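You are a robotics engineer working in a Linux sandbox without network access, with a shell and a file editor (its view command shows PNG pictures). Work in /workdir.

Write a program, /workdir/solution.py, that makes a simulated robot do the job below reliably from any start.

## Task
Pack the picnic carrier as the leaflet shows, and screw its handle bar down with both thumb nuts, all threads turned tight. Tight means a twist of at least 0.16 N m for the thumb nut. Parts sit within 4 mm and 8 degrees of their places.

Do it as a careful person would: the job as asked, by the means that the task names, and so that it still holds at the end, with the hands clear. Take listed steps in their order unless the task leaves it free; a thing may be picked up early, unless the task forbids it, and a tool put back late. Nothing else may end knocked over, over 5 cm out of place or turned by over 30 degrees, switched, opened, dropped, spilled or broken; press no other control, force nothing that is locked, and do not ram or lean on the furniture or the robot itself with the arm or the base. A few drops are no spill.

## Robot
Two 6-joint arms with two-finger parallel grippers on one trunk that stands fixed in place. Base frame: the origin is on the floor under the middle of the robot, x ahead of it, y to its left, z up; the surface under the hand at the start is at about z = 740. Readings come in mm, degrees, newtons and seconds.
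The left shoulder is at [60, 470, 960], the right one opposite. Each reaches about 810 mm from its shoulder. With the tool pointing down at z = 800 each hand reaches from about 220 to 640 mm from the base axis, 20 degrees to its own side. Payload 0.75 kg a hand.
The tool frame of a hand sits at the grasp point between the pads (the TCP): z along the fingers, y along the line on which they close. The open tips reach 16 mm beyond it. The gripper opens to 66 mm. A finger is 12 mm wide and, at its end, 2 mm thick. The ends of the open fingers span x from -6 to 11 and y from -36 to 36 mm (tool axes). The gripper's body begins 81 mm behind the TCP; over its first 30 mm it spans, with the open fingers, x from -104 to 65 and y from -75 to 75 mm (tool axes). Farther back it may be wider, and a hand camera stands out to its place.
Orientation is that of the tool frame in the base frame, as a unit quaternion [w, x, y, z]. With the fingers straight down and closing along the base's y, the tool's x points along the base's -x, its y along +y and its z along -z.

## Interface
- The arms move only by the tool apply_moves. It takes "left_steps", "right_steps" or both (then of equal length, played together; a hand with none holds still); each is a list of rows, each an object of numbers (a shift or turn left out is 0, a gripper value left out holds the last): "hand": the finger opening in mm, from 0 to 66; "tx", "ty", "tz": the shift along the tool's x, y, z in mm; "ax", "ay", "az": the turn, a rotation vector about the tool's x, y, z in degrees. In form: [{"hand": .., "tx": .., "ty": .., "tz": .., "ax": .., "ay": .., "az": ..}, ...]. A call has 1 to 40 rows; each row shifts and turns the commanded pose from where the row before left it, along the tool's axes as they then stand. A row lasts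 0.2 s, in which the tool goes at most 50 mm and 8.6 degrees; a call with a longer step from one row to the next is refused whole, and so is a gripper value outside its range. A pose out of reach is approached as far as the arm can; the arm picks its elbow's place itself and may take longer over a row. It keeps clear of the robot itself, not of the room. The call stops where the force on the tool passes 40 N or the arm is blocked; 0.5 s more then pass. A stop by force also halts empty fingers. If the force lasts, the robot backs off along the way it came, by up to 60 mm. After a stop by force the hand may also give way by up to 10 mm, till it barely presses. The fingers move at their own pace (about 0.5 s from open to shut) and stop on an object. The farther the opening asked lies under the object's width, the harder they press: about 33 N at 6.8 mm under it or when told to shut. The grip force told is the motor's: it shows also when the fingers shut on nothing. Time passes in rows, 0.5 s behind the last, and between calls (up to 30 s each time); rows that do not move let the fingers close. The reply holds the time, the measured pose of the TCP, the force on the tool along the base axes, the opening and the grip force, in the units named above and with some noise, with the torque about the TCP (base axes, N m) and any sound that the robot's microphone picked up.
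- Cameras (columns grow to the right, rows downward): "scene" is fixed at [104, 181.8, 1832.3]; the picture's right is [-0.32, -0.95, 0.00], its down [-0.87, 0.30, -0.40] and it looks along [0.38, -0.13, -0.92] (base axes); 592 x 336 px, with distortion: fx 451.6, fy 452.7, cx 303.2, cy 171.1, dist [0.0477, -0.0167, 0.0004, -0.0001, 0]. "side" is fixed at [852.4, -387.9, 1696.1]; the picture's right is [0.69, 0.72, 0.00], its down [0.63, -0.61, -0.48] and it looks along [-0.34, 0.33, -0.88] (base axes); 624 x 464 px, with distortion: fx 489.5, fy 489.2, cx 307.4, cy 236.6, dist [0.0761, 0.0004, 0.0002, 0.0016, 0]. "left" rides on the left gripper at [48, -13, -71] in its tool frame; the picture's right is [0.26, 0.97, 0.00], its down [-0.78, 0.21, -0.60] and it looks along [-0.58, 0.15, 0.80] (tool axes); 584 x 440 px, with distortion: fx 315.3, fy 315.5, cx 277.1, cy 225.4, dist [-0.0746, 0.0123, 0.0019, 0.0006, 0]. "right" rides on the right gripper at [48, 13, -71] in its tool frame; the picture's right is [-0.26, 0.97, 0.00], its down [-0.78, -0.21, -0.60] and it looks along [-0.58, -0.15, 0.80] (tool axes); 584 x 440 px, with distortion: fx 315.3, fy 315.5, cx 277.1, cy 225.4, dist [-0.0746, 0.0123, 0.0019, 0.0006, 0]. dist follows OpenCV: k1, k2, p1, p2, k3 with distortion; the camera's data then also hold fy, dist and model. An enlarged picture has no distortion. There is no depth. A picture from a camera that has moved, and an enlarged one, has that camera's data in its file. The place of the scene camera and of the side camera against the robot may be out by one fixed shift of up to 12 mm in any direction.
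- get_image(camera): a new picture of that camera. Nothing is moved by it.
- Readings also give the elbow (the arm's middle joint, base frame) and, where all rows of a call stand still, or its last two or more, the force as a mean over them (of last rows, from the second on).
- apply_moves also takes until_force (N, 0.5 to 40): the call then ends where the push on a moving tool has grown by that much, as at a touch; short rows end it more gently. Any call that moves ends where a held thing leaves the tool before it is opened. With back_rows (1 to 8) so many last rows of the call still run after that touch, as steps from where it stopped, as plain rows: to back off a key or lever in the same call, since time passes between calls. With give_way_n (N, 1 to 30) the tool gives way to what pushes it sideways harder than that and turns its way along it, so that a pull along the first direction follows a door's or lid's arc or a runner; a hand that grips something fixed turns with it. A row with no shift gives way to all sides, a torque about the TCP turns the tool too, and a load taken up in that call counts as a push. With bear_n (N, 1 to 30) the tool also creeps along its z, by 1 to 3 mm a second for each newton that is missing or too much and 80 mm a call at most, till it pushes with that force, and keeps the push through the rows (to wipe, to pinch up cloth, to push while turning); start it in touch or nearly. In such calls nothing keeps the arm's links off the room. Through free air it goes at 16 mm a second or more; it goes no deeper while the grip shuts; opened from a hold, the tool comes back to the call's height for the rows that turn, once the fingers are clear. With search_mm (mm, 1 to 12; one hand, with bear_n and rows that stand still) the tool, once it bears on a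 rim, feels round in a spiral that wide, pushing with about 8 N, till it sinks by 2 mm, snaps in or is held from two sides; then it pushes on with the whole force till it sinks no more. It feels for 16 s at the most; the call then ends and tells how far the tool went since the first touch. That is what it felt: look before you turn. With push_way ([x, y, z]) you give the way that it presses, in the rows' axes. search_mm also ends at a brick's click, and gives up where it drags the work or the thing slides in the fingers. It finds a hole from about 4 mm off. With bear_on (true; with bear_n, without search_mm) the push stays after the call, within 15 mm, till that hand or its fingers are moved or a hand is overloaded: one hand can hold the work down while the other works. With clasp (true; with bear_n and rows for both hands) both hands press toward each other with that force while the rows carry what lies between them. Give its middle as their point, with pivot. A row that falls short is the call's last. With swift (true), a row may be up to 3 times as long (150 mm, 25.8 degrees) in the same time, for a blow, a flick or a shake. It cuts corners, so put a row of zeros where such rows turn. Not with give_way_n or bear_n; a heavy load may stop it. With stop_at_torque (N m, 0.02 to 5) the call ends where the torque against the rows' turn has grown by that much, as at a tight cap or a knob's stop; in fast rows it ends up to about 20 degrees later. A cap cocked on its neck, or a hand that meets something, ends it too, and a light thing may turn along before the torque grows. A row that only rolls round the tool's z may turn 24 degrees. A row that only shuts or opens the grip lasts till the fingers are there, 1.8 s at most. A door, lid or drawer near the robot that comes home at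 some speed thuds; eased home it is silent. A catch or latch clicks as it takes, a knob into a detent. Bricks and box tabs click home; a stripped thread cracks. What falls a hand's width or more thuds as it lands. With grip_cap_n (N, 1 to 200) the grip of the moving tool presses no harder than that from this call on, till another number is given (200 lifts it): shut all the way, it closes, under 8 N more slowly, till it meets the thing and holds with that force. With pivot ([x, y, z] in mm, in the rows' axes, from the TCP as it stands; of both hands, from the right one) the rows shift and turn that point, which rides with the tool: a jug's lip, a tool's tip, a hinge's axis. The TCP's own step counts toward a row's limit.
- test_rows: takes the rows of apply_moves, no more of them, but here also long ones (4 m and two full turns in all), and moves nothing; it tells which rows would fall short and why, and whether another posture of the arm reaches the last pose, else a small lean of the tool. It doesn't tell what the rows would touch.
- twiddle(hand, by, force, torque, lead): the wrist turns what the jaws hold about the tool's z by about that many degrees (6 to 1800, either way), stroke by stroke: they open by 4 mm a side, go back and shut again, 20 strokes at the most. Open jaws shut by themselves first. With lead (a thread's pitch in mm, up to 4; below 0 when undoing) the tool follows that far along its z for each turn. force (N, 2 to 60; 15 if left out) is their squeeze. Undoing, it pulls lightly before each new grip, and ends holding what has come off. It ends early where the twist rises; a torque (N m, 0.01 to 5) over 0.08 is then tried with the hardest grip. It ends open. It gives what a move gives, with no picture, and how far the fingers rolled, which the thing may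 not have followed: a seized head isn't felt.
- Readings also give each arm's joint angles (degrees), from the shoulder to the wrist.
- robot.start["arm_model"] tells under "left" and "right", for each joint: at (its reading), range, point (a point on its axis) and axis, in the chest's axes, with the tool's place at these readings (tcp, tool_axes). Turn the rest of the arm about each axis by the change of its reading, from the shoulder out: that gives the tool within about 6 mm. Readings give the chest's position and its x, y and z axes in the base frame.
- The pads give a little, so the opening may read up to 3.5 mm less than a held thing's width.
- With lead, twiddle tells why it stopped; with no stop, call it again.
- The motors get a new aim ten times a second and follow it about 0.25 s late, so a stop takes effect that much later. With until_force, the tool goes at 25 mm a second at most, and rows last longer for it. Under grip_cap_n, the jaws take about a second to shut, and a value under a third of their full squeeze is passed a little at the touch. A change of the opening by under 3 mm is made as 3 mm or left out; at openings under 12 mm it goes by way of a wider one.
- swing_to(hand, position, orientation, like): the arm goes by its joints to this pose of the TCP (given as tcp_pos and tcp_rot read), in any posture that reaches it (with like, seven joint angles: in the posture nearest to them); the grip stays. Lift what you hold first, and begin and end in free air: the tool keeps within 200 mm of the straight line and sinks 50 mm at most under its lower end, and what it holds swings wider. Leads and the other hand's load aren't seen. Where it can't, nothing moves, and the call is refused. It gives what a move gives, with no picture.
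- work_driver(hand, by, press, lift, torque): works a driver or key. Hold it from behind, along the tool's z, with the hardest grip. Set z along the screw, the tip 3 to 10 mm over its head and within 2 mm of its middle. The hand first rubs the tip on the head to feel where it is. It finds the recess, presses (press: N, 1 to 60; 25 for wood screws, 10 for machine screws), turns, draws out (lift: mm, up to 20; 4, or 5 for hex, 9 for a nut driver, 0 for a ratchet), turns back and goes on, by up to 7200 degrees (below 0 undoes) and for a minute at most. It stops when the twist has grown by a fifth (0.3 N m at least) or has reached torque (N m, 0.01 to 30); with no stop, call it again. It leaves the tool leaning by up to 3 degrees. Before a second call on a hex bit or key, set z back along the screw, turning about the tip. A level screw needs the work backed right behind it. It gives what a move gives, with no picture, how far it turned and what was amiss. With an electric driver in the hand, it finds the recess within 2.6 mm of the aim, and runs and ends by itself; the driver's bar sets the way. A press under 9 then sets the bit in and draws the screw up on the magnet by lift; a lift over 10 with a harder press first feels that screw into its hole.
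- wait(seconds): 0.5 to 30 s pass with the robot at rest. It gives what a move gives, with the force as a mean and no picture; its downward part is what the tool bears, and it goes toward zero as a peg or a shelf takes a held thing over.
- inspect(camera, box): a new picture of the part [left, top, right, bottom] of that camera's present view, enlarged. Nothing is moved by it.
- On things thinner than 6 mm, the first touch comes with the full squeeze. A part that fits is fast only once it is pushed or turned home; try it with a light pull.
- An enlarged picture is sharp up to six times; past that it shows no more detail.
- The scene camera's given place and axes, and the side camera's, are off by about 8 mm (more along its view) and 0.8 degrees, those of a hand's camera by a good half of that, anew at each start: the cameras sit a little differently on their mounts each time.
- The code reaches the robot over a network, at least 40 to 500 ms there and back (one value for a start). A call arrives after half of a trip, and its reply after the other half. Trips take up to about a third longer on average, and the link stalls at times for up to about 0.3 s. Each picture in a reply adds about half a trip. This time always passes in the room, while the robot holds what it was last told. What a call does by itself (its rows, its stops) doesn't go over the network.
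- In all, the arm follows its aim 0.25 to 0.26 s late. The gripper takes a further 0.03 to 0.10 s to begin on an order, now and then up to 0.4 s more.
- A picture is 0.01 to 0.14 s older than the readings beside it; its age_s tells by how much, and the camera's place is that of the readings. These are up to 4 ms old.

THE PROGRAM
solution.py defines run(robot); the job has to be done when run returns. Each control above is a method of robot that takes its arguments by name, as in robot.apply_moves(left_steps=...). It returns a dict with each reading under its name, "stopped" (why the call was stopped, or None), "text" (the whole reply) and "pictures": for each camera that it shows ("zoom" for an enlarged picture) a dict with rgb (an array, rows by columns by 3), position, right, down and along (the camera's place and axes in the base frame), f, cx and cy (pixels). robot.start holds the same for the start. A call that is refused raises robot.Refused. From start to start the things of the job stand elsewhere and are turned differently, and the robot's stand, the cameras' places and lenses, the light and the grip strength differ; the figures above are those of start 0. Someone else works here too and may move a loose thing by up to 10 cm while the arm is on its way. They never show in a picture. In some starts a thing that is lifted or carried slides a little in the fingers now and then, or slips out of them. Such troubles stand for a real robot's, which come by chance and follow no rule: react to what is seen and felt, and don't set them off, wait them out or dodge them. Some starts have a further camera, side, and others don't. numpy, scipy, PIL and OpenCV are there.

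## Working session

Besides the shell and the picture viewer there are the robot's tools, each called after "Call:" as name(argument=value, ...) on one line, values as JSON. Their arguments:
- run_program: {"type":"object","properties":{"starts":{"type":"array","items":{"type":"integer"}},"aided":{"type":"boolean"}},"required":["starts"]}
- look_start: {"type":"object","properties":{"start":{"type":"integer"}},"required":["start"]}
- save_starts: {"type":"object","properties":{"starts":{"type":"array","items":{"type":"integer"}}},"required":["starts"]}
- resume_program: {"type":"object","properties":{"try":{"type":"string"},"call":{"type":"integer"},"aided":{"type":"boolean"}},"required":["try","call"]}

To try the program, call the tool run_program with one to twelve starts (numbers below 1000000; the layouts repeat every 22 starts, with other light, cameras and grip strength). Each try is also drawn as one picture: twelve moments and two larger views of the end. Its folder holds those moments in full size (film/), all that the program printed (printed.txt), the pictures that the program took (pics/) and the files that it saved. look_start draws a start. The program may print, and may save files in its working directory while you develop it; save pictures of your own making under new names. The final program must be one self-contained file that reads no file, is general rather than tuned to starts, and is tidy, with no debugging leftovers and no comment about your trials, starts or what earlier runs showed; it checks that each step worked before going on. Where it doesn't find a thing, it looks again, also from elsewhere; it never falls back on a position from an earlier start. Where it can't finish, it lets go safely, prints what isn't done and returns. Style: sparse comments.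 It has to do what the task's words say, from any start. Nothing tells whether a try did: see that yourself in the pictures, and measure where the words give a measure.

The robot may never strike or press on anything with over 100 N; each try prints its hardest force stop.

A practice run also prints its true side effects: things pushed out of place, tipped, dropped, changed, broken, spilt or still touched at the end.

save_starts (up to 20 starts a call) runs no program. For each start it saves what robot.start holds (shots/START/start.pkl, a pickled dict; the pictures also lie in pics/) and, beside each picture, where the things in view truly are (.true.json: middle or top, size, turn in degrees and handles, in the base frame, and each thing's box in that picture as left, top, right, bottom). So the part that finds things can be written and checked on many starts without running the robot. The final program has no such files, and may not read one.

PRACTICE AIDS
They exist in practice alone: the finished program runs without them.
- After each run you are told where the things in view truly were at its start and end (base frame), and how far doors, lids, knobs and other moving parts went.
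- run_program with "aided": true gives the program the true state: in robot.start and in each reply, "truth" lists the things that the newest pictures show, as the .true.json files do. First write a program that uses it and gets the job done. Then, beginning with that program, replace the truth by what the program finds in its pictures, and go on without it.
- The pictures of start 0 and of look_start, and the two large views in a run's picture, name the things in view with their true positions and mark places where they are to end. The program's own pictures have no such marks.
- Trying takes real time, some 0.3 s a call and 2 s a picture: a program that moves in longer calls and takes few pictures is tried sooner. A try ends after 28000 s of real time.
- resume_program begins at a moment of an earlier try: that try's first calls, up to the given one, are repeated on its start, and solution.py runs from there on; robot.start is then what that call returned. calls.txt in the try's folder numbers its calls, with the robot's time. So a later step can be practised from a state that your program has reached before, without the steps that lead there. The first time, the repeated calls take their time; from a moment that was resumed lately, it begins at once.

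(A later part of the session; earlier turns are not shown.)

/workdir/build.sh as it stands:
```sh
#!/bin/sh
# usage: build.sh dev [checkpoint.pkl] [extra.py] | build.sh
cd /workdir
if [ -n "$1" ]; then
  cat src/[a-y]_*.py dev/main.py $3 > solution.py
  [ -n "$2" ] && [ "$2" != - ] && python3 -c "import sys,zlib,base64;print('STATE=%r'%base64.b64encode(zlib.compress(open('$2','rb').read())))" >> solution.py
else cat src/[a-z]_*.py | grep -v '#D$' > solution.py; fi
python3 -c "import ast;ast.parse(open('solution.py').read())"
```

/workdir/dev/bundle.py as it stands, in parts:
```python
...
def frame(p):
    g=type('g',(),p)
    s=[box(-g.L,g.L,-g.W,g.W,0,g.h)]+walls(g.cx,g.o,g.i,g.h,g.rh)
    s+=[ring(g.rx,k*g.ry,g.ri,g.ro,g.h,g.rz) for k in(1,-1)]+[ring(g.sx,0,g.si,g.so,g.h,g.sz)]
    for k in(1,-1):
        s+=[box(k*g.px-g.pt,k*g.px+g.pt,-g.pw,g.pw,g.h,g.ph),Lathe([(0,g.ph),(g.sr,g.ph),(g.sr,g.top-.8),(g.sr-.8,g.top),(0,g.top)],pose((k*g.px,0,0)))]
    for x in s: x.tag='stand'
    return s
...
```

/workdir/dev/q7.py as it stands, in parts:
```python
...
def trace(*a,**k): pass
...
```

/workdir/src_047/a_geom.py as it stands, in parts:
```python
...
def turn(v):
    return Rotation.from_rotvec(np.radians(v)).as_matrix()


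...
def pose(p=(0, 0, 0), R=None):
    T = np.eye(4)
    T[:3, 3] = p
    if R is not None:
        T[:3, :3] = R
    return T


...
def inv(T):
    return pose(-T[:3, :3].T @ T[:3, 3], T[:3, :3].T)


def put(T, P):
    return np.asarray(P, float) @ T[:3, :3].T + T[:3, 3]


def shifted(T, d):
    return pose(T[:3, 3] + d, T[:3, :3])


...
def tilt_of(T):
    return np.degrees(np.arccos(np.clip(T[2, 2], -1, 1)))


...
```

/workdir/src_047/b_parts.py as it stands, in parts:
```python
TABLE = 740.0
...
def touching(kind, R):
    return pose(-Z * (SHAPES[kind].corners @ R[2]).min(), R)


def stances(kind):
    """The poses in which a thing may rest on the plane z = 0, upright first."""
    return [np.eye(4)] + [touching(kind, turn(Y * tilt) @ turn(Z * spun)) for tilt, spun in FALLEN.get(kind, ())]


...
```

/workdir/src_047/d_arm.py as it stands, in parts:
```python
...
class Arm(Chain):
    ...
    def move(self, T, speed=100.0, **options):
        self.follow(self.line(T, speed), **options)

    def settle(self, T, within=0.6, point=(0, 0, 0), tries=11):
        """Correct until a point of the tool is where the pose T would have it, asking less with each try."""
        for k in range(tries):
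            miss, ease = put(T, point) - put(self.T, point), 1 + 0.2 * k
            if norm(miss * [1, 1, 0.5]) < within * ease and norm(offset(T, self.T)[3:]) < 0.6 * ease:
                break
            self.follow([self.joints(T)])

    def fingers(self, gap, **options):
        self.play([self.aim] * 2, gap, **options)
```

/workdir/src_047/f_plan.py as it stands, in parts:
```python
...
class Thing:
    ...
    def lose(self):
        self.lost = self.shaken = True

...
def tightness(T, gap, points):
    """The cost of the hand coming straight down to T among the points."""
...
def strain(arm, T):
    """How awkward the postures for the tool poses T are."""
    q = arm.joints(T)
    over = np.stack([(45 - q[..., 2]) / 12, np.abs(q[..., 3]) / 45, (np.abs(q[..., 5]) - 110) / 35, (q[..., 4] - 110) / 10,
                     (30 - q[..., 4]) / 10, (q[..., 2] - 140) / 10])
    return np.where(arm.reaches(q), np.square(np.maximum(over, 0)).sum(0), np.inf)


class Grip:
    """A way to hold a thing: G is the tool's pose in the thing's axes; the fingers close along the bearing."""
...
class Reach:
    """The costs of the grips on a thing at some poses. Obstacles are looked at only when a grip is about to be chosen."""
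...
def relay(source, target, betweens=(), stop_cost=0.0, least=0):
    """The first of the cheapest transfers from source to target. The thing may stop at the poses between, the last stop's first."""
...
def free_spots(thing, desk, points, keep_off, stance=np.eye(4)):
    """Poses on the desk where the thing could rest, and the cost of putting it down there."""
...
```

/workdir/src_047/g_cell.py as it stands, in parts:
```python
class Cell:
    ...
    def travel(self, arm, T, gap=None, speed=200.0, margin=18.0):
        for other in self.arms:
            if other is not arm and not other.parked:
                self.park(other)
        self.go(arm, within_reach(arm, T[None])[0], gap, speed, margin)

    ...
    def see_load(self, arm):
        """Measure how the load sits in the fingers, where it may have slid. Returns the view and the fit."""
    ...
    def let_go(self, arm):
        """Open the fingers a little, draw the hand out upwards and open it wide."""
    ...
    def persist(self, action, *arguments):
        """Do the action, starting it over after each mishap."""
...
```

```bash
cd /workdir && head -70 runs/047_start72/trace.txt | cut -c1-200; cat dev/rep.sh; ls runs/043_start57/*.pkl
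```

```text
===== 797 bar real 76
807 register 0.70 693 [ 1.39  0.97 -0.09  0.04  0.03 -0.24]
807 register 0.67 501 [ 0.33  0.26 -0.25  0.03  0.07 -0.06]
807 register 0.52 235 [ 0.53  0.59  0.47 -0.03  0.05 -0.14]
807 EXAMINED lid 0.63 [ 0.04 -0.13  0.71 -0.25  0.03  0.26]
807 EXAMINED lid 0.63 [ 0.04 -0.13  0.71 -0.25  0.03  0.26]
807 EXAMINED lid 0.63 [ 0.04 -0.13  0.71 -0.25  0.03  0.26]
807 fetch bar 1.88 0 [358.35  -0.48]
810 spot bar 0.46 0.56 [  -0.95   29.37    0.     -0.     -0.   -179.22] 1.01
810 AGAIN the bar stands elsewhere
822 register 0.74 315 [ 0.79 -0.23 -0.57 -0.01  0.04 -0.12]
822 register 0.64 860 [ 1.31  1.17  0.15  0.03  0.01 -0.21]
822 register 0.65 492 [ 0.73  0.57 -0.37 -0.06 -0.03 -0.25]
822 EXAMINED lid 0.61 [ 0.04 -0.08  0.79  0.02 -0.09 -0.11]
822 EXAMINED lid 0.61 [ 0.04 -0.08  0.79  0.02 -0.09 -0.11]
822 EXAMINED lid 0.61 [ 0.04 -0.08  0.79  0.02 -0.09 -0.11]
===== 822 bar real 101
832 register 0.76 341 [ 0.8  -0.58 -0.57 -0.03  0.04 -0.13]
832 register 0.63 847 [ 1.    0.99  0.13  0.01  0.01 -0.24]
832 register 0.64 490 [ 0.69  0.63 -0.46 -0.06 -0.03 -0.24]
832 EXAMINED lid 0.62 [ 0.03 -0.04  0.81 -0.06 -0.01  0.05]
832 EXAMINED lid 0.62 [ 0.03 -0.04  0.81 -0.06 -0.01  0.05]
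832 EXAMINED lid 0.62 [ 0.03 -0.04  0.81 -0.06 -0.01  0.05]
832 fetch bar 3.38 0 [358.35  -0.48]
835 spot bar 0.49 0.62 [-4.02 -6.6  -0.15 -0.02  0.01 -0.03] 0.99
838   near bar 0.43 0.65 0.92 271 [ 0.16  0.29 -0.34  0.13  0.11  0.04]
843 took bar right tilt 20.00 gap 9.90 [-0.21 -0.54  0.06  0.06  0.03 -0.1 ] q [ 34.  65.  47.  15.  51. -27.]
844 STOP right stopped in row 5 (right hand): the held thing left the tool; the commanded pose is now the measured one
844 AGAIN the bar slipped from the hand
856 register 0.60 792 [ 0.77  0.13 -0.56 -0.07 -0.1  -0.16]
856 search bar 0.53 [519.31 -65.66 740.  ] 0.00
856   leads [(0.53, [519.0, -66.0, 740.0], 0), (0.57, [518.0, -65.0, 742.0], 4)]
866   study bar 0.34 [519.61 -65.66 739.51] 0.51
866   study bar 0.34 [519.61 -65.66 739.51] 0.51
866   study bar 0.34 [519.61 -65.66 739.51] 0.51
866 searched
877 register 0.72 316 [ 0.79 -0.22 -0.38 -0.04  0.04 -0.13]
877 register 0.64 842 [ 1.14  1.12  0.12  0.01  0.01 -0.2 ]
877 register 0.65 491 [ 0.62  0.42 -0.31 -0.04 -0.05 -0.33]
877 EXAMINED lid 0.60 [ 0.02 -0.05  0.81  0.09 -0.25 -0.15]
877 EXAMINED lid 0.60 [ 0.02 -0.05  0.81  0.09 -0.25 -0.15]
877 EXAMINED lid 0.60 [ 0.02 -0.05  0.81  0.09 -0.25 -0.15]
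===== 877 bar real 166
887 register 0.74 341 [ 0.82 -0.2  -0.41 -0.    0.04 -0.13]
887 register 0.65 842 [ 0.94  1.18  0.21  0.01  0.04 -0.24]
887 register 0.65 485 [ 0.63  0.41 -0.42 -0.06 -0.04 -0.29]
887 EXAMINED lid 0.62 [-0.03  0.03  0.72  0.01 -0.12  0.05]
887 EXAMINED lid 0.62 [-0.03  0.03  0.72  0.01 -0.12  0.05]
887 EXAMINED lid 0.62 [-0.03  0.03  0.72  0.01 -0.12  0.05]
887 fetch bar 2.25 0 [358.35  -0.48]
890 spot bar 0.49 0.58 [-0.52 -1.21 -0.11 -0.01  0.   -0.01] 0.99
892   near bar 0.35 0.60 0.90 275 [ 0.12  0.43 -0.22  0.14  0.24  0.04]
898 took bar right tilt 10.00 gap 9.90 [ 0.09 -0.45 -1.35  0.01  0.17  0.12] q [ 38.  71.  33.   9.  67. -27.]
900   held 0.66 170 [ 0.05 -0.14 -1.57 -0.16  0.11  0.31] gap 9.90
900   carrier 0.61 111 [0.35 0.03 0.86 0.   0.03 0.1 ]
902   held 0.69 172 [-0.03 -0.07 -1.81 -0.2   0.12  0.32] gap 9.90
902   carrier 0.59 122 [ 0.08  0.01  0.04 -0.02 -0.01 -0.07]
904 register 0.57 699 [-0.58 -0.19 -0.2  -0.05  0.12 -0.06]
904   bars 0.20/162/-56.0 0.22/158/-52.1 0.24/154/-47.9 0.25/153/-44.1 0.26/155/-40.2 0.28/151/-35.8 0.30/142/-32.2 0.33/141/-28.0 0.36/139/-24.0 0.30/147/-20.3 0.29/166/-15.7 0.31/175/-11.6 0.30/179/
904   bar scene 0.66 193 [-0.53 -1.23  0.01  0.25  0.07  0.11] [0.47 0.31 0.99 0.79 0.92 0.3 ]
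908   aligned [-0.23 -0.06 21.51 -0.23  0.06  0.05]
909   wiggled 9.60 [ 0.19 -0.52 10.38  0.26 -0.18 -0.15]
911   held 0.65 176 [-0.49  0.08 -1.75 -1.54 -0.13  0.57] gap 9.90
911   carrier 0.52 171 [ 0.05  0.02 -0.17 -0.02 -0.03 -0.12]
911   bottom [ 0.67  0.26  0.55 -1.32  0.33  0.24]
912   centred [ 0.53  0.56  0.83 -0.27  0.12  0.11]
916   carrier 0.54 153 [-0.12  0.   -0.12 -0.01  0.02  0.14]
916 RESULT bar 0.33 0.59 [ 0.76  0.48  1.54 -0.27 -0.76 -0.1 ]
===== 916 nut real 202
916 fetch nut 0.40 0 [327.35 114.82]
#!/bin/sh
# usage: rep.sh 038
for r in /workdir/runs/$1*; do echo "#### $(basename $r)"; awk '/DROP|slipped from/{f=1} /RESULT|=====|fetch|clear/{f=0} f||/AGAIN|Trouble|Error|STOP/' $r/trace.txt | grep -v "searched\|register\|carrier\|  held\|aligned\|wiggled\|bottom\|centred\|  near\|  down\|File\|\^\^\|^    \|calib\|took\|was dropped\|leads\| search \| spot \|DROP" | uniq | sed 's/np.float32//;s/\(\.[0-9][0-9]\)[0-9]*/\1/g' | cut -c1-${2:-150}; done
runs/043_start57/cp0046.pkl
runs/043_start57/cp0100.pkl
runs/043_start57/cp0161.pkl
runs/043_start57/cp0187.pkl
runs/043_start57/cp0231.pkl
runs/043_start57/cp0269.pkl
runs/043_start57/cp0311.pkl
runs/043_start57/cp0346.pkl
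runs/043_start57/cp0372.pkl
runs/043_start57/cp0415.pkl
runs/043_start57/cp0445.pkl
runs/043_start57/cp0503.pkl
runs/043_start57/cp0644.pkl
runs/043_start57/cp0733.pkl
runs/043_start57/cp0758.pkl
runs/043_start57/cp0872.pkl
runs/043_start57/cp0903.pkl
runs/043_start57/log.pkl
runs/043_start57/shots.pkl
```

```bash
cd /workdir && grep '=====' runs/043_start57/trace.txt | head -5; cat dev/xbar.py; sed -n 1,200p dev/main.py; grep -n 'PUSHES\|RIGHTING\|FALLEN' src/*.py | cut -c1-220
```

```text
===== 46 surveyed real 172
===== 100 green tier real 308
===== 161 divider real 364
===== 187 white tier real 390
===== 231 pink tier real 426

def pat0(depth):
    s = np.linspace(0, 1, 25); k = np.minimum(1, 6 * np.minimum(s, 1 - s))
    return np.c_[depth + 2 - 14 * s, 0 * s, 0 * s, k * 1.3 * np.sin(5 * np.pi * s)]
def pat1(depth):
    s = np.linspace(0, 1, 80); r = 3.5 * np.interp(s, [0, .08, .7, 1], [0, 0, 1, 0])
    return np.c_[depth + np.interp(s, [0, .08, .7, 1], [2, -3, -4, -10]), r * np.cos(10 * np.pi * s), r * np.sin(10 * np.pi * s), np.minimum(1, 10 * np.minimum(s, 1 - s)) * 1.0 * np.sin(24 * np.pi * s)]
def pat2(depth):
    s = np.linspace(0, 1, 40); k = np.minimum(1, 6 * np.minimum(s, 1 - s))
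    return np.c_[depth + 1 - 10 * s, 2 * k * np.cos(8 * np.pi * s), 2 * k * np.sin(8 * np.pi * s), k * 1.3 * np.sin(13 * np.pi * s)]
def gen(sway, probe, twist):
    def pat(depth):
        turns = (probe + 2) / 2.7; s = np.linspace(0, 1, int(8 * turns) + 1); k = np.minimum(1, 6 * np.minimum(s, 1 - s)); a = 2 * np.pi * turns * s
        return np.c_[depth + 2 - (probe + 2) * s, sway * k * np.cos(a), sway * k * np.sin(a), k * twist * np.sin(1.6 * a)]
    return pat
PATS = [pat0, gen(1.5, 10, 1.3), gen(2.5, 10, 1.3), gen(2.5, 10, 0.6)]
def truth_of(name):
    for _, _, r in LOG[::-1]:
        for t in r.get('truth') or []:
            if t['name'] == name: return t
def insert(self, arm, S):
    part, (depth, early, probe, sway, twist) = arm.load, FITS[arm.load.kind]
    def goal(up, aside=(0, 0), yaw=0.0): return self.frame.T @ S @ level((*aside, up), yaw) @ inv(part.held)
    above = goal(depth + 15)
    self.travel(arm, shifted(above, Z * rise_of(arm, arm.joints(above), arm.gap, self.points(part), 18, part)))
    self.observe(arm, S)
    for aside in [(0, 0), (1.7, 0), (0, 1.7), (-1.7, 0), (0, -1.7), (0, 0), (1.3, 1.3), (-1.3, 1.3), (-1.3, -1.3), (1.3, -1.3)]:
        for n, pat in enumerate(PATS):
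            arm.move(goal(depth + 5), 40); self.observe(arm); self.watch_bar(arm)
            arm.move(goal(depth + 2.5, aside), 20); arm.settle(goal(depth + 2.5, aside), 0.6, part.held[:3, 3], 5)
            al, f0, h0 = offset(inv(self.frame.T) @ part.T, S), truth_of('carrier frame'), part.held
            arm.follow(arm.joints(np.array([goal(u, np.add(aside, (x, y)), w) for u, x, y, w in pat(depth)])), learn=False)
            self.see_load(arm)
            b, f = truth_of('handle bar'), truth_of('carrier frame')
            trace('XBAR', n, aside, al[:2].round(1), 'z', b['centre'][2] - 938, 'tilt', b['tilt'], 'est', round(offset(inv(self.frame.T) @ part.T, S)[2], 1), 'frame', round(norm(np.subtract(f['centre'], f0['centre'])), 1), 'slid', round(tilt_of(inv(h0) @ part.held), 1))
            if b['centre'][2] - 938 < 14 and b['tilt'] < 4 and tilt_of(inv(part.grip.G @ part.held)) > 4:
                arm.move(goal(0), 20, learn=False); arm.load = None; arm.fingers(30); part.held = inv(part.grip.G); arm.move(goal(0), 20); arm.settle(goal(0), 1.0, part.grip.pad); arm.fingers(0, grip_cap_n=6); arm.fingers(0, grip_cap_n=200); arm.load = part; self.see_load(arm); trace('XREGRIP')
            arm.move(shifted(arm.T, Z * (depth + 6 - offset(inv(self.frame.T) @ part.T, S)[2])), 20, learn=False)
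            if tilt_of(inv(part.grip.G @ part.held)) > 25: raise Trouble('askew')
    raise Trouble('done')
Job.insert = insert


import pickle, time, traceback, base64, zlib
np.set_printoptions(precision=2, suppress=True, linewidth=200)
RESUMED = False
OUT = functools.lru_cache(None)(lambda: open('trace.txt', 'w'))
LOG, NSHOT, T0 = [], [0], time.time()
class Rec:
    def __init__(s, robot): s.r = robot; s.start = robot.start; s.Refused = robot.Refused; LOG.append(('start', {}, {k: v for k, v in robot.start.items() if k != 'pictures'}))
    def __getattr__(s, name):
        def f(**k):
            r = getattr(s.r, name)(**k)
            LOG.append((name, k, {**r, 'pictures': {c: {**p, 'rgb': p['rgb'].shape} for c, p in r.get('pictures', {}).items()}})); return r
        return f
def overlay(view, items, k=1):
    im = cv2.resize(view.rgb[..., ::-1].clip(0, 255).astype(np.uint8), None, fx=k, fy=k, interpolation=cv2.INTER_CUBIC)
    for n, (shape, T) in enumerate(items):
        for u in view.pixels(put(T, view.outline(shape, T)[0])):
            cv2.circle(im, tuple(((u + .5) * k * 16 - 8).astype(int)), 8, [(255, 255, 0), (255, 0, 255), (0, 255, 0)][n % 3], -1, cv2.LINE_AA, 4)
    return im
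def trace(*a, show=None, view=None, items=(), quiet=False):
    n = len(LOG) - 1 + BASE_CALL
    print(n, *[f'{x:.2f}' if isinstance(x, (float, np.floating)) else x for x in a], file=OUT(), flush=True)
    if show: keep(n, show, view, items); NSHOT[0] += 1; cv2.imwrite(f'o{n:04d}_{NSHOT[0] % 10}{show}.jpg', overlay(view, items), [1, 88])
SHOTS, JOB = [], []
def name_of(shape):
    if isinstance(shape, Group): return [(name_of(s), T) for s, T in shape.members]
    return next((k for k, v in SHAPES.items() if v is shape), None) or ('hand' if shape.solids is HAND else 'forearm' if shape.solids[0] is FOREARM else float(2 * (shape.solids[0].corners[:, 1].min() + 0.1)))
def keep(n, show, view, items):
    d = {k: v for k, v in view.__dict__.items() if k not in ('rgb', 'bodies')}
    d['jpg'] = cv2.imencode('.jpg', view.rgb.clip(0, 255).astype(np.uint8), [1, 96, cv2.IMWRITE_JPEG_SAMPLING_FACTOR, cv2.IMWRITE_JPEG_SAMPLING_FACTOR_444])[1]
    SHOTS.append(dict(n=n, show=show, view=d, bodies=[(name_of(s), T, m) for s, T, m in view.bodies], items=[(name_of(s), T) for s, T in items],
                      things=[(t.name, t.T, t.seat, t.held, t.lost) for t in JOB[0].things()]))
def state_of(job):
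    return dict(arms=[{k: v for k, v in a.__dict__.items() if k not in ('robot', 'both', 'load')} for a in job.arms],
        things=[{k: v for k, v in t.__dict__.items() if k in ('T', 'seat', 'lost', 'not_at', 'tight', 'shaken')} for t in [job.frame, job.leaflet] + job.parts],
        cams={k: v.T for k, v in job.cameras.items()}, desk=job.desk, x=job.calibration.x, places=job.calibration.places,
        mounts=[job.calibration.mounts[a] for a in job.arms], sights=[(job.arms.index(s[0]), *s[1:]) for s in job.calibration.sights],
        pics={k: {**p, 'rgb': p['rgb'].shape} for k, p in job.robot.start['pictures'].items()}, call=len(LOG) - 1 + BASE_CALL,
        start={k: job.robot.start[k] for k in ('arm_model', 'chest position')})
def checkpoint(job, tag):
    print('=====', len(LOG) - 1 + BASE_CALL, tag, f'real {time.time() - T0:.0f}', file=OUT(), flush=True)
    pickle.dump(state_of(job), open(f'cp{len(LOG) - 1 + BASE_CALL:04d}.pkl', 'wb'))
def restore(robot, st):
    last = dict(robot.start)
    robot.start = {**last, **st['start'], 'pictures': {k: {**p, 'rgb': np.zeros(p['rgb'], np.uint8)} for k, p in st['pics'].items()}}
    for a in st['arms']:
        s = a['side']
        for k, v in ((s + '_tcp_rot', [1, 0, 0, 0]), (s + '_tcp_pos', [0, 0, 0]), (s + '_finger_gap', 0), (s + '_wrist_torque', [0, 0, 0]), (s + '_joint angles', [])): robot.start.setdefault(k, v)
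    job = Job(robot)
    for a, d in zip(job.arms, st['arms']): a.__dict__.update(d)
    for t, d in zip([job.frame, job.leaflet] + job.parts, st['things']): t.__dict__.update(d)
    for k, T in st['cams'].items(): job.cameras[k].T = T
    job.desk = st.get('desk', DESK)
    c = job.calibration; c.x, c.places, c.mounts = st['x'], st['places'], dict(zip(job.arms, st['mounts']))
    c.sights = [(job.arms[s[0]], *s[1:]) for s in st['sights']]
    return job
BASE_CALL = 0
def resume(self):
    if len(self.calibration.places) < 2 and not self.packed():
        self.place_frame()
    self.finish()
def run(robot):
    global RESUMED, BASE_CALL
    robot = Rec(robot)
    try:
        if 'STATE' in globals():
            st = pickle.loads(zlib.decompress(base64.b64decode(STATE))); job = restore(robot, st); RESUMED = True; BASE_CALL = st['call']
        else: job = Job(robot)
        JOB.append(job); (resume if RESUMED else Job.work)(job); print('FINISHED', f'real {time.time() - T0:.0f}')
    except Exception as e: traceback.print_exc(file=OUT()); OUT().flush(); print(repr(e)); job.withdraw()
    finally:
        import resource; print('RSS', resource.getrusage(0).ru_maxrss // 1024, 'calls', len(LOG), 'time', next(r['time'] for _, _, r in LOG[::-1] if 'time' in r))
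        pickle.dump(LOG, open('log.pkl', 'wb')); pickle.dump(SHOTS, open('shots.pkl', 'wb'))
        print('END', job.undone())
src/b_parts.py:110:FALLEN = {'flask': [(90, 0)], 'shaker': [(90, 0)], 'cup': [(97.2, 0), (180, 0)], 'nut': [(90, 0), (180, 0)],
src/b_parts.py:120:    return [np.eye(4)] + [touching(kind, turn(Y * tilt) @ turn(Z * spun)) for tilt, spun in FALLEN.get(kind, ())]
src/f_plan.py:117:RIGHTING = {'fallen flask': (44, 55, 45), 'fallen shaker': (28, 45, 30), 'fallen cup': (40.5, 13, 10), 'fallen nut': (27, 10, 7.3)}
src/f_plan.py:119:PUSHES = {'bar': (42, 80, 20), 'tier': (70, 0, 92), 'divider': (55, 0, 25)}
src/f_plan.py:130:    if kind in RIGHTING:
src/f_plan.py:131:        width, *heights = RIGHTING[kind]
src/g_cell.py:418:        (ahead, aside, up), axis = PUSHES[part.kind], part.T[:3, 2]
src/g_cell.py:446:            if fallen and part.kind in PUSHES:
```

```bash
cd /workdir && sed -n 100,182p src/b_parts.py && cat dev/xtop2.py && sed -n 100,160p src/f_plan.py
```

```text
                    Lathe([(0, 106), (12.75, 106), (12.75, 112.6), (10.6, 116), (0, 116)])]),
    'cup': Shape([Lathe([(0, 20), (14, 20), (18.5, 0), (21.54, 0), (19.05, 19.8), (16, 25), (12, 26), (12, 29), (0, 29)])]),
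    'bar': bar_shape(),
    'nut': Shape([Lathe([(0, 9), (3, 9), (3, 0), (9.5, 0), (9.5, 2.6), (13.5, 5.4), (13.5, 14.9), (12.5, 16), (0, 16)])]),
    'leaflet': Shape([Block([(y + d, x, z) for x in (-210, 210) for y, z in ((-96.5, 0), (56.5, 265)) for d in (0, 1)])],
                     period=360),
}


# How a part may lie when it has fallen over: its turn from upright, and its turn about its own axis.
FALLEN = {'flask': [(90, 0)], 'shaker': [(90, 0)], 'cup': [(97.2, 0), (180, 0)], 'nut': [(90, 0), (180, 0)],
          'bar': [(111, 90)], 'tier': [(90, 0)], 'divider': [(90, 45)]}


def touching(kind, R):
    return pose(-Z * (SHAPES[kind].corners @ R[2]).min(), R)


def stances(kind):
    """The poses in which a thing may rest on the plane z = 0, upright first."""
    return [np.eye(4)] + [touching(kind, turn(Y * tilt) @ turn(Z * spun)) for tilt, spun in FALLEN.get(kind, ())]


def resting(kind, T):
    """The pose at rest on the table that is nearest to T."""
    S = min(stances(kind), key=lambda S: abs(tilt_of(S) - tilt_of(T)))
    yaw = np.degrees(np.arctan2(T[1, 2], T[0, 2])) if abs(S[2, 2]) < 0.5 else yaw_of(T) * (S[2, 2] > 0)
    return level((*T[:2, 3], TABLE), yaw) @ S


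def aground(kind, T):
    rest = resting(kind, T)
    return T[2, 3] < rest[2, 3] + 3 and norm(T[:3, 2] - rest[:3, 2]) < 0.09


def circle(r, z, count, x=0.0, y=0.0):
    return [(x + r * np.cos(a), y + r * np.sin(a), z) for a in np.arange(count) * 2 * np.pi / count]


def square(half, z, x=0.0):
    return [(x + a, b, z) for t in (-0.55 * half, 0.55 * half) for a, b in ((half, t), (-half, t), (t, half), (t, -half))]


# Log brightness, red over green and blue over green, against the table's wood, and how much each varies; also in glare.
WOOD = np.array([5.0, 0.16, -0.3])
COLOURS = {
    'red': [((-0.75, 0.78, 0.03), (0.4, 0.32, 0.17)), ((-0.3, 0.3, 0.2), (0.3, 0.15, 0.12)), ((-1.7, 0.9, -0.1), (0.4, 0.3, 0.1))],
    'black': [((-1.25, -0.04, 0.16), (0.45, 0.13, 0.16)), ((-0.5, -0.12, 0.27), (0.35, 0.08, 0.09)),
              ((-0.3, -0.24, 0.48), (0.25, 0.07, 0.1))],
    'green': [((-0.35, -0.42, -0.26), (0.5, 0.15, 0.3))], 'pink': [((-0.05, 0.27, 0.33), (0.45, 0.17, 0.11))],
    'white': [((0.35, -0.13, 0.22), (0.35, 0.08, 0.1))], 'gold': [((-0.85, 0.15, -0.9), (0.4, 0.1, 0.33))],
    'grey': [((-0.43, 0, 0.02), (0.22, 0.07, 0.1)), ((-0.28, -0.11, 0.2), (0.28, 0.06, 0.09))],
    'cork': [((-0.12, 0.06, -0.12), (0.22, 0.05, 0.07))],
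    'straw': [((-0.2, 0.03, -0.13), (0.28, 0.06, 0.09))], 'paper': [((0.15, -0.08, 0.17), (0.35, 0.08, 0.1))],
}

MARKS = {
    'frame': {'red': square(52.6, 18.2, SQUARE) + circle(25, 29.3, 4, 47, 33) + circle(25, 29.3, 4, 47, -33),
              'black': circle(30, BASE, 4, SQUARE) + [(x, y, BASE) for x in (-115, -50, 15, 105) for y in (-62, 62)]},
    'divider': {'red': circle(15, 31, 4) + circle(30, 31, 4) + circle(44, 31, 4)},
    'lid': {'black': circle(24, 10, 6) + square(49, 10), 'red': circle(5, 29, 3)},
    'shaker': {'red': circle(1.5, 78, 3), 'straw': circle(8, 40, 4) + circle(9, 66, 4)},
    'flask': {'grey': circle(14, 30, 4) + circle(16, 68, 4), 'cork': circle(6, 113, 3)},
    'cup': {'red': circle(7, 26, 3) + circle(15.5, 18, 6)},
    'bar': {'black': [(x, y, 10.5) for x in (-110, -75, 75, 110) for y in (-10, 10)], 'gold': [(x, 0, 47) for x in (-30, 0, 30)]},
    'nut': {'gold': circle(8, 13, 5)},
    'leaflet': {'paper': [(-97 + 153 * s, x, 265 * s) for s in (0.03, 0.3, 0.6, 0.85) for x in (-203, -105, 105, 203)]},
    **{colour + ' tier': {colour: square(52.5, 46) + square(35, 8.2)} for colour in ('green', 'white', 'pink')},
}

# The leaflet's steps: the parts and their seats in the frame's axes.
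STEPS = [('green tier', [(SQUARE, 0, 14.7)]), ('divider', [(SQUARE, 0, 23.0)]), ('white tier', [(SQUARE, 0, 57.0)]),
         ('pink tier', [(SQUARE, 0, 99.1)]), ('lid', [(SQUARE, 0, 141.2)]), ('shaker', [(91, 0, 14.0)]),
         ('flask', [(47, 33.06, 14.0), (47, -33.06, 14.0)]), ('cup', [(47, 33.06, 110.0), (47, -33.06, 110.0)]),
         ('bar', [(0, 0, POST_TOP)]), ('nut', [(POST, 0, POST_TOP + 10.5), (-POST, 0, POST_TOP + 10.5)])]

# How far above its seat a part enters and is let go, how far it is first tried, and its wiggle at the first and at later tries.
Fitting = collections.namedtuple('Fitting', 'depth early probe sways twist')
FITS = {'tier': Fitting(4.2, 0, 6, (0.8, 1.2), 0.8), 'divider': Fitting(38, 0, 6, (0.5, 0.8), 0), 'lid': Fitting(4, 0, 6, (0.8, 1.2), 0.8),
        'shaker': Fitting(15.3, 7, 6, (1, 1.5), 0), 'flask': Fitting(15.3, 0, 6, (0.8, 1.2), 0), 'cup': Fitting(19, 0, 12, (0, 0), 0),
        'bar': Fitting(19.6, 0, 10, (0, 2.5), 1.3), 'nut': Fitting(9.1, 4, 0, (0, 0), 0)}
SHALLOW = ('tier', 'lid')
RELEASE, REGRIP = 9, 5

_resume = resume
def resume(self):
    for p in self.parts: p.shaken = True
    _resume(self)
    """How awkward the postures for the tool poses T are."""
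    q = arm.joints(T)
    over = np.stack([(45 - q[..., 2]) / 12, np.abs(q[..., 3]) / 45, (np.abs(q[..., 5]) - 110) / 35, (q[..., 4] - 110) / 10,
                     (30 - q[..., 4]) / 10, (q[..., 2] - 140) / 10])
    return np.where(arm.reaches(q), np.square(np.maximum(over, 0)).sum(0), np.inf)


class Grip:
    """A way to hold a thing: G is the tool's pose in the thing's axes; the fingers close along the bearing."""

    def __init__(self, point, bearing, tilt, width, room=20, cost=0.0, pad=(3, 0, 10), cant=0.0, ease=1):
        R = spin(2, bearing - 90.0) @ spin(0, cant) @ spin(1, 180.0 + tilt)
        self.G, self.pad, self.tilt, self.width = pose(point - R @ pad, R), np.array(pad, float), np.hypot(tilt, cant), width
        self.opening, self.cost = min(width + room, 66), cost + (self.tilt / 20 / ease) ** 2


# To turn a part upright: its width, and where along its axis it is held from its top's side and from its foot's.
RIGHTING = {'fallen flask': (44, 55, 45), 'fallen shaker': (28, 45, 30), 'fallen cup': (40.5, 13, 10), 'fallen nut': (27, 10, 7.3)}
# To push a flat part over from its side: where the fingertips start, before its foot, aside and above the table.
PUSHES = {'bar': (42, 80, 20), 'tier': (70, 0, 92), 'divider': (55, 0, 25)}


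@functools.lru_cache(None)
def grips_on(kind):
    """Rows of grips that differ only by the thing's symmetry."""
    tilts = (0, 10, -10, 20, -20, 30, -30, 42, -42, 54, -54)

    def around(step, point, width, tilts=tilts, start=0, span=360, **options):
        return [[Grip(spin(2, float(a)) @ point, a + start, tilt, width, **options) for a in range(0, span, step)] for tilt in tilts]

    if kind in RIGHTING:
        width, *heights = RIGHTING[kind]
        rows = [row for tilt in (42, 48, 54, 70, 90, 110, 132, 138)
                for row in around(15, (0, 0, heights[tilt > 90]), width, (tilt, -tilt), room=12, pad=(3, 0, 12), ease=3)]
    elif kind == 'frame':
        rows = [[Grip((5.5, 0, 18 + abs(tilt) / 16), a, tilt, 5.3)] for a in (0, 180) for tilt in tilts]
        rows += [[Grip((x, 0, 152), a, tilt, 10.8, cost=6)] for x in (POST, -POST) for a in (0, 180) for tilt in tilts]
    elif kind == 'tier':
        rows = around(90, (52.55, 0, 30), 4.8) + around(90, (52.55, 0, 30), 4.8, start=180)
    elif kind == 'divider':
        rows = around(90, (0, 22, 22), 3.9, room=16) + around(90, (0, 22, 22), 3.9, start=180, room=16)
    elif kind == 'lid':
        rows = [row for start in (0, 30, 60) for row in around(90, (0, 0, 20), 23, start=start)]
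    elif kind == 'bar':
        rows = around(180, (0, 0, 41), 10.8, start=90)
        rows += [row for cant in (15, -15, 30, -30) for row in around(180, (0, 0, 42.5), 10.8, tilts[:5], 90, cost=3, cant=cant)]
    elif kind == 'shaker':
        rows = around(15, (0, 0, 64), 28) + around(15, (0, 0, 76.5), 8.6, (-14,), room=12, cost=1, pad=(3, 0, 13))
    elif kind == 'nut':
        rows = around(15, (0, 0, 9.5), 27, (0,), pad=(0.5, 0, 10)) + around(15, (0, 0, 10.5), 27, tilts[1:])
    else:
        rows = around(15, (0, 0, 103), 25) if kind == 'flask' else around(15, (0, 0, 14), 41)
    return np.array(rows)


def of_grips(kind, name):
    return np.array([[getattr(grip, name) for grip in row] for row in grips_on(kind)])


def strains(arms, kind, poses):
    """The costs of all grips on a thing at the poses, by pose, arm, row and grip. A lying thing is best taken by its sides."""
```

```bash
cd /workdir && cat > dev/xtop3.py <<'EOF'

_resume0 = resume
def resume(self):
    part = next(p for p in self.parts if p.name == 'bar')
    best = None
    for arm, s, bearing, tilt in itertools.product(self.arms, (1, -1), range(0, 360, 45), (0, 20, -20)):
        grips = [Grip((0, s * y, 44), bearing, tilt, 0, pad=(3, 0, 16)) for y in (22, -35)]
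        start, end = (part.T @ g.G for g in grips)
        c = grips[0].cost + strain(arm, np.array([start, end])).max() + tightness(start, 0, self.points()) + tightness(end, 0, self.points(part))
        if best is None or c < best[0]: best = (c, arm, start, end)
    c, arm, start, end = best
    trace('XPUSH', c)
    self.travel(arm, shifted(start, 60 * Z), 0); arm.move(start, 40); arm.settle(start, 2.0, tries=3); arm.move(end, 25, learn=False)
    self.let_go(arm); part.lose()
    self.persist(self.recover)
    trace('XDONE', 'bar', tilt_of(part.T), part.T[:3, 3])
    for name in XNAMES:
        part = next(p for p in self.parts if p.name == name)
        points = self.points(part)
        beds, _ = free_spots(part, self.desk, points, self.frame.crown, stances(part.kind)[1])
        t = relay(Reach(self.arms, part.kind, part.T, points), Reach(self.arms, part.kind, beds, points))
        trace('XLAY', name, len(beds), t.cost)
        if not t.arm: continue
        arm = t.arm
        self.persist(self.take, arm, part, t.take)
        T = t.T @ t.leave.G @ inv(part.grip.G)
        self.travel(arm, shifted(T, 25 * Z) @ inv(part.held)); self.see_load(arm)
        arm.move(shifted(T, -1 * Z) @ inv(part.held), 20, learn=False)
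        arm.load = None; arm.fingers(25); arm.move(arm.T @ pose((0, 0, -50)), 30); self.let_go(arm)
        part.lose()
        self.persist(self.recover)
        trace('XDONE', name, tilt_of(part.T), part.T[:3, 3])
XNAMES = ['green tier', 'divider']
EOF
./build.sh dev runs/043_start57/cp0100.pkl dev/xtop3.py
```

```text
(no output)
```

Call:
resume_program(try="043_start57", call=100, aided=true)

```text
start 57: the program ran to its end; ended at 412 s after 113 calls; force stops 0; side effects: none; picture: runs/048_start57/film.png
truly, at the start (base frame, mm): carrier frame middle [424.0, 6.0, 836.0], turned 175.0 degrees; green tier middle [629.0, 323.0, 763.0], turned 20.0 degrees; white tier middle [368.0, 376.0, 763.0], turned -53.0 degrees; pink tier middle [586.0, 170.0, 763.0], turned -90.0 degrees; cross divider middle [513.0, -167.0, 755.0], turned 57.0 degrees; tier lid middle [363.0, 205.0, 754.0], turned -126.0 degrees; sake flask middle [638.0, -140.0, 798.0], turned 40.0 degrees; sake cup middle [379.0, -167.0, 754.0], turned 140.0 degrees; sake flask middle [288.0, -214.0, 798.0], turned -35.0 degrees; sake cup middle [669.0, -364.0, 754.0], turned 41.0 degrees; spice shaker middle [349.0, -356.0, 780.0], turned -8.0 degrees; handle bar middle [481.0, -440.0, 765.0], turned 52.0 degrees; thumb nut middle [293.0, -108.0, 748.0], turned -50.0 degrees; thumb nut middle [395.0, -286.0, 748.0], turned -146.0 degrees
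truly, at the end (base frame, mm): carrier frame middle [397.0, 24.0, 836.0], turned -134.0 degrees; green tier middle [609.0, 359.0, 763.0], turned 120.0 degrees; white tier middle [366.0, 376.0, 763.0], turned -54.0 degrees; pink tier middle [586.0, 170.0, 763.0], turned -90.0 degrees; cross divider middle [513.0, -167.0, 755.0], turned 57.0 degrees; tier lid middle [363.0, 205.0, 754.0], turned -126.0 degrees; sake flask middle [638.0, -140.0, 798.0], turned 40.0 degrees; sake cup middle [379.0, -167.0, 754.0], turned 140.0 degrees; sake flask middle [288.0, -214.0, 798.0], turned -35.0 degrees; sake cup middle [669.0, -364.0, 754.0], turned 41.0 degrees; spice shaker middle [349.0, -356.0, 780.0], turned -8.0 degrees; handle bar middle [517.0, -469.0, 765.0], turned 52.0 degrees; thumb nut middle [489.0, 300.0, 748.0], turned -93.0 degrees; thumb nut middle [395.0, -286.0, 748.0], turned -146.0 degrees
FINISHED real 216
RSS 213 calls 114 time 411.8
END ['green tier', 'divider', 'white tier', 'pink tier', 'lid', 'shaker', 'flask', 'flask', 'cup', 'cup', 'bar', 'nut', 'nut']
```

```bash
cd /workdir && grep -v 'register\|  study' runs/048_start57/trace.txt | cut -c1-170
```

```text
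100 XPUSH 0.00
118 search bar 0.59 [ 517.52 -471.82  740.  ] 0.00
118   leads [(0.59, [518.0, -472.0, 740.0], 0), (0.5, [518.0, -474.0, 737.0], 1)]
127 searched
127 XDONE bar 0.00 [ 516.71 -471.38  740.  ]
127 XLAY green tier 546 6.02
130 spot green tier 0.59 0.67 [-1.96  0.31 -0.04  0.03  0.02  0.1 ] 0.87
132   near green tier 0.48 0.61 0.88 411 [-0.08  0.11  0.2   0.12 -0.07  0.06]
136 took green tier left tilt 42.00 gap 4.20 [ 0.94  0.71 -0.19 -0.02  0.31  0.  ] q [ -1.  74.  38. -43.  60.  92.]
138   held 0.49 200 [ 0.69 -0.01 -0.3  -0.25  0.72 -0.21] gap 4.20
156 search green tier 0.42 [491.   357.8  794.93] 90.00
156   leads [(0.42, [491.0, 358.0, 795.0], 90), (0.62, [551.0, 394.0, 805.0], 112)]
165 searched
165 topple green tier 0.01 [490.29 358.44 794.93] 90.00
182 search green tier 0.27 [497.49 358.74 740.  ] 0.00
182   leads [(0.27, [497.0, 359.0, 740.0], 0), (0.66, [488.0, 354.0, 761.0], 29)]
192 searched
192 put right green tier 29.44 0.84 0 0.00
194 spot green tier 0.47 0.70 [-0.5  -0.48  0.24 -0.25  0.    0.03] 0.79
198   near green tier 0.35 0.66 0.64 259 [ 0.5   0.3  -0.1  -0.01  0.03 -0.01]
204 took green tier left tilt 0.00 gap 4.20 [ 0.01  0.57 -0.57 -0.2  -0.01 -0.35] q [ -5.  61.  57.  -5.  91. -14.]
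206   held 0.52 164 [-0.27  0.07 -0.6   0.26 -0.49 -0.08] gap 4.20
208   down [-0.83 -0.57 -0.54  0.07 -0.08 -0.28]
213 spot green tier 0.42 0.67 [-0.43 -0.77 -0.1  -0.02 -0.    0.08] 0.74
213 XDONE green tier 0.00 [610.11 357.37 740.  ]
213 XLAY divider 1070 inf
```

```bash
cd /workdir && cat > dev/xtop3.py <<'EOF'

def resume(self):
    for name in ['bar', 'bar']:
        part = next(p for p in self.parts if p.name == name)
        points = self.points(part)
        stance = touching('bar', turn(Y * 80) @ turn(Z * 90))
        beds, _ = free_spots(part, self.desk, points, self.frame.crown, stance)
        t = relay(Reach(self.arms, part.kind, part.T, points), Reach(self.arms, part.kind, beds, points))
        trace('XLAY', name, len(beds), t.cost)
        if not t.arm: continue
        arm = t.arm
        self.persist(self.take, arm, part, t.take)
        T = t.T @ t.leave.G @ inv(part.grip.G)
        self.travel(arm, shifted(T, 25 * Z) @ inv(part.held)); self.see_load(arm)
        arm.move(shifted(T, -1 * Z) @ inv(part.held), 20, learn=False)
        arm.load = None; arm.fingers(40); arm.move(shifted(arm.T @ pose((0, 0, -20)), 40 * Z), 30); self.let_go(arm)
        part.lose()
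        self.persist(self.recover)
        trace('XDONE', name, tilt_of(part.T), part.T[:3, 3])
EOF
./build.sh dev runs/043_start57/cp0100.pkl dev/xtop3.py; sed -n 60,98p src/b_parts.py
```

```text
    return Shape(solids, [(0, 0), (range(1, 12), BASE), ((9, 11), POST_TOP)], 360)


def bar_shape():
    solids = [box(-131.15, 131.15, -17.8, 17.8, 0, 10.5), Lathe([(5.4, -40), (5.4, 40)], pose((0, 0, 43.3), turn(Y * 90)))]
    for side in (1, -1):
        solids += [ring(side * POST, 0, 3.6, 3.7, 10.5, 10.52),
                   Lathe([(0, 10.5), (7.8, 10.5), (7.8, 13.6), (5.4, 13.6), (5.4, 33)], pose((side * 50.15, 0, 0)))]
    return Shape(solids, [((3, 5), 10.5)], 180)


@functools.lru_cache(None)
def finger_shape(gap):
    rows = [(16, -1.7, 8.3, -0.1, 1.7), (-29, -17.6, 17.3, 4.4, 21.8), (-43, -23, 25, 5.5, 25), (-56, -29, 28, 6, 26),
            (-66, -24, 24, 6, 26)]
    return Shape([Block([(x, side * (gap / 2 + y), z) for z, x0, x1, y0, y1 in part for x in (x0, x1) for y in (y0, y1)])
                  for part in (rows[:2], rows[1:]) for side in (1, -1)])


class Tips(Shape):
    """The outline of the fingers' ends."""

    def __init__(self, gap):
        super().__init__(finger_shape(gap).solids[:2])

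    def edges(self, eye, step):
        P, D, rim = super().edges(eye, step)
        keep = rim & (P[:, 2] > -12)
        return P[keep], D[keep], rim[keep]


SHAPES = {
    'frame': frame_shape(),
    'tier': Shape(walls(0, 54.93, 50.17, 4.6, 46) + [box(-50.17, 50.17, -50.17, 50.17, 4.6, 8.2)], period=90),
    'divider': Shape([box(-48.86, 48.86, -1.94, 1.94, 0, 31), box(-1.94, 1.94, -48.86, 48.86, 0, 31)], [((0, 1), 0)], 90),
    'lid': Shape([box(-54.9, 54.9, -54.9, 54.9, 4, 10), Lathe([(0, 10), (10.7, 10), (12.07, 26.7), (10.6, 29), (0, 29)])],
                 [(1, 10)], 90),
    'shaker': Shape([Lathe([(0, 0), (14.06, 0), (14.06, 69.7), (12.6, 71.5), (0, 71.5)]),
                     Lathe([(0, 71.5), (3.7, 71.5), (4.9, 80), (0, 80)])], contrast=5),
```

Call:
resume_program(try="043_start57", call=100, aided=true)

```text
start 57: the program ran to its end; ended at 190 s after 0 calls; force stops 0; side effects: none; picture: runs/049_start57/film.png
truly, at the start (base frame, mm): carrier frame middle [424.0, 6.0, 836.0], turned 175.0 degrees; green tier middle [629.0, 323.0, 763.0], turned 20.0 degrees; white tier middle [368.0, 376.0, 763.0], turned -53.0 degrees; pink tier middle [586.0, 170.0, 763.0], turned -90.0 degrees; cross divider middle [513.0, -167.0, 755.0], turned 57.0 degrees; tier lid middle [363.0, 205.0, 754.0], turned -126.0 degrees; sake flask middle [638.0, -140.0, 798.0], turned 40.0 degrees; sake cup middle [379.0, -167.0, 754.0], turned 140.0 degrees; sake flask middle [288.0, -214.0, 798.0], turned -35.0 degrees; sake cup middle [669.0, -364.0, 754.0], turned 41.0 degrees; spice shaker middle [349.0, -356.0, 780.0], turned -8.0 degrees; handle bar middle [481.0, -440.0, 765.0], turned 52.0 degrees; thumb nut middle [293.0, -108.0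, 748.0], turned -50.0 degrees; thumb nut middle [395.0, -286.0, 748.0], turned -146.0 degrees
truly, at the end (base frame, mm): carrier frame middle [397.0, 24.0, 836.0], turned -134.0 degrees; green tier middle [629.0, 323.0, 763.0], turned 20.0 degrees; white tier middle [368.0, 376.0, 763.0], turned -53.0 degrees; pink tier middle [586.0, 170.0, 763.0], turned -90.0 degrees; cross divider middle [513.0, -167.0, 755.0], turned 57.0 degrees; tier lid middle [363.0, 205.0, 754.0], turned -126.0 degrees; sake flask middle [638.0, -140.0, 798.0], turned 40.0 degrees; sake cup middle [379.0, -167.0, 754.0], turned 140.0 degrees; sake flask middle [288.0, -214.0, 798.0], turned -35.0 degrees; sake cup middle [669.0, -364.0, 754.0], turned 41.0 degrees; spice shaker middle [349.0, -356.0, 780.0], turned -8.0 degrees; handle bar middle [481.0, -440.0, 765.0], turned 52.0 degrees; thumb nut middle [489.0, 300.0, 748.0], turned -93.0 degrees; thumb nut middle [395.0, -286.0, 748.0], turned -146.0 degrees
FINISHED real 1
RSS 106 calls 1 time 189.6
END ['green tier', 'divider', 'white tier', 'pink tier', 'lid', 'shaker', 'flask', 'flask', 'cup', 'cup', 'bar', 'nut', 'nut']
```

```bash
cd /workdir && grep -v 'register\|  study' runs/049_start57/trace.txt | cut -c1-170
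```

```text
100 XLAY bar 278 inf
100 XLAY bar 278 inf
```

```bash
cd /workdir && python3 - <<'EOF'
s=open('dev/xtop3.py').read()
s=s.replace("""        stance = touching('bar', turn(Y * 80) @ turn(Z * 90))
        beds, _ = free_spots(part, self.desk, points, self.frame.crown, stance)
        t = relay(Reach(self.arms, part.kind, part.T, points), Reach(self.arms, part.kind, beds, points))
        trace('XLAY', name, len(beds), t.cost)
""","""        for ang in (76, 72, 68, 64):
            stance = touching('bar', turn(Y * ang) @ turn(Z * 90))
            beds, _ = free_spots(part, self.desk, points, self.frame.crown, stance)
            beds = np.array([shifted(b, 12 * Z) for b in beds])
            t = relay(Reach(self.arms, part.kind, part.T, points), Reach(self.arms, part.kind, beds, points))
            trace('XLAY', name, ang, len(beds), t.cost)
            if t.arm: break
""").replace("arm.move(shifted(T, -1 * Z) @ inv(part.held), 20, learn=False)","arm.move(shifted(T, -11 * Z) @ inv(part.held), 20, learn=False)")
open('dev/xtop3.py','w').write(s)
EOF
./build.sh dev runs/043_start57/cp0100.pkl dev/xtop3.py
```

```text
(no output)
```

Call:
resume_program(try="043_start57", call=100, aided=true)

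```text
start 57: the program ran to its end; ended at 190 s after 0 calls; force stops 0; side effects: none; picture: runs/050_start57/film.png
truly, at the start (base frame, mm): carrier frame middle [424.0, 6.0, 836.0], turned 175.0 degrees; green tier middle [629.0, 323.0, 763.0], turned 20.0 degrees; white tier middle [368.0, 376.0, 763.0], turned -53.0 degrees; pink tier middle [586.0, 170.0, 763.0], turned -90.0 degrees; cross divider middle [513.0, -167.0, 755.0], turned 57.0 degrees; tier lid middle [363.0, 205.0, 754.0], turned -126.0 degrees; sake flask middle [638.0, -140.0, 798.0], turned 40.0 degrees; sake cup middle [379.0, -167.0, 754.0], turned 140.0 degrees; sake flask middle [288.0, -214.0, 798.0], turned -35.0 degrees; sake cup middle [669.0, -364.0, 754.0], turned 41.0 degrees; spice shaker middle [349.0, -356.0, 780.0], turned -8.0 degrees; handle bar middle [481.0, -440.0, 765.0], turned 52.0 degrees; thumb nut middle [293.0, -108.0, 748.0], turned -50.0 degrees; thumb nut middle [395.0, -286.0, 748.0], turned -146.0 degrees
truly, at the end (base frame, mm): carrier frame middle [397.0, 24.0, 836.0], turned -134.0 degrees; green tier middle [629.0, 323.0, 763.0], turned 20.0 degrees; white tier middle [368.0, 376.0, 763.0], turned -53.0 degrees; pink tier middle [586.0, 170.0, 763.0], turned -90.0 degrees; cross divider middle [513.0, -167.0, 755.0], turned 57.0 degrees; tier lid middle [363.0, 205.0, 754.0], turned -126.0 degrees; sake flask middle [638.0, -140.0, 798.0], turned 40.0 degrees; sake cup middle [379.0, -167.0, 754.0], turned 140.0 degrees; sake flask middle [288.0, -214.0, 798.0], turned -35.0 degrees; sake cup middle [669.0, -364.0, 754.0], turned 41.0 degrees; spice shaker middle [349.0, -356.0, 780.0], turned -8.0 degrees; handle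 bar middle [481.0, -440.0, 765.0], turned 52.0 degrees; thumb nut middle [489.0, 300.0, 748.0], turned -93.0 degrees; thumb nut middle [395.0, -286.0, 748.0], turned -146.0 degrees
FINISHED real 3
RSS 111 calls 1 time 189.6
END ['green tier', 'divider', 'white tier', 'pink tier', 'lid', 'shaker', 'flask', 'flask', 'cup', 'cup', 'bar', 'nut', 'nut']
```

```bash
cd /workdir && grep -v 'register\|  study' runs/050_start57/trace.txt | cut -c1-170
```

```text
100 XLAY bar 76 277 inf
100 XLAY bar 72 264 inf
100 XLAY bar 68 263 inf
100 XLAY bar 64 271 inf
100 XLAY bar 76 277 inf
100 XLAY bar 72 264 inf
100 XLAY bar 68 263 inf
100 XLAY bar 64 271 inf
```

```bash
cd /workdir && cat > dev/xtop3.py <<'EOF'

def resume(self):
    for name in ['bar', 'bar']:
        part = next(p for p in self.parts if p.name == name)
        best = None
        for arm, a, cant, s, yaw in itertools.product(self.arms, (90, 270), (30, -30), (1, -1), range(0, 360, 30)):
            g = Grip((0, 0, 42.5), a, 0, 10.8, cant=cant)
            T = pose((500, -400, TABLE + 21), turn(Z * yaw) @ turn(np.array([s * 78., 0, 0])))
            c = strain(arm, part.T @ g.G) + strain(arm, T @ g.G) + 50 * ((T @ g.G)[2, 2] > -0.5) + tightness(part.T @ g.G, 30, self.points(part)) + tightness(T @ g.G, 30, self.points(part))
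            c += 20 * (cKDTree(self.points(part)[:, :2]).query(put(T, part.hull.corners)[:, :2])[0].min() < 25)
            if best is None or c < best[0]: best = (c, arm, g, T)
        c, arm, g, T = best
        trace('XLAY', c)
        self.persist(self.take, arm, part, g)
        self.travel(arm, shifted(T, 25 * Z) @ inv(part.held))
        arm.move(T @ inv(part.held), 20, learn=False)
        arm.load = None; arm.fingers(50); arm.move(shifted(arm.T @ pose((0, 0, -40)), 20 * Z), 30); self.let_go(arm)
        part.T = T; part.lose()
        self.persist(self.recover)
        trace('XDONE', name, tilt_of(part.T), part.T[:3, 3])
EOF
./build.sh dev runs/043_start57/cp0100.pkl dev/xtop3.py
```

```text
(no output)
```

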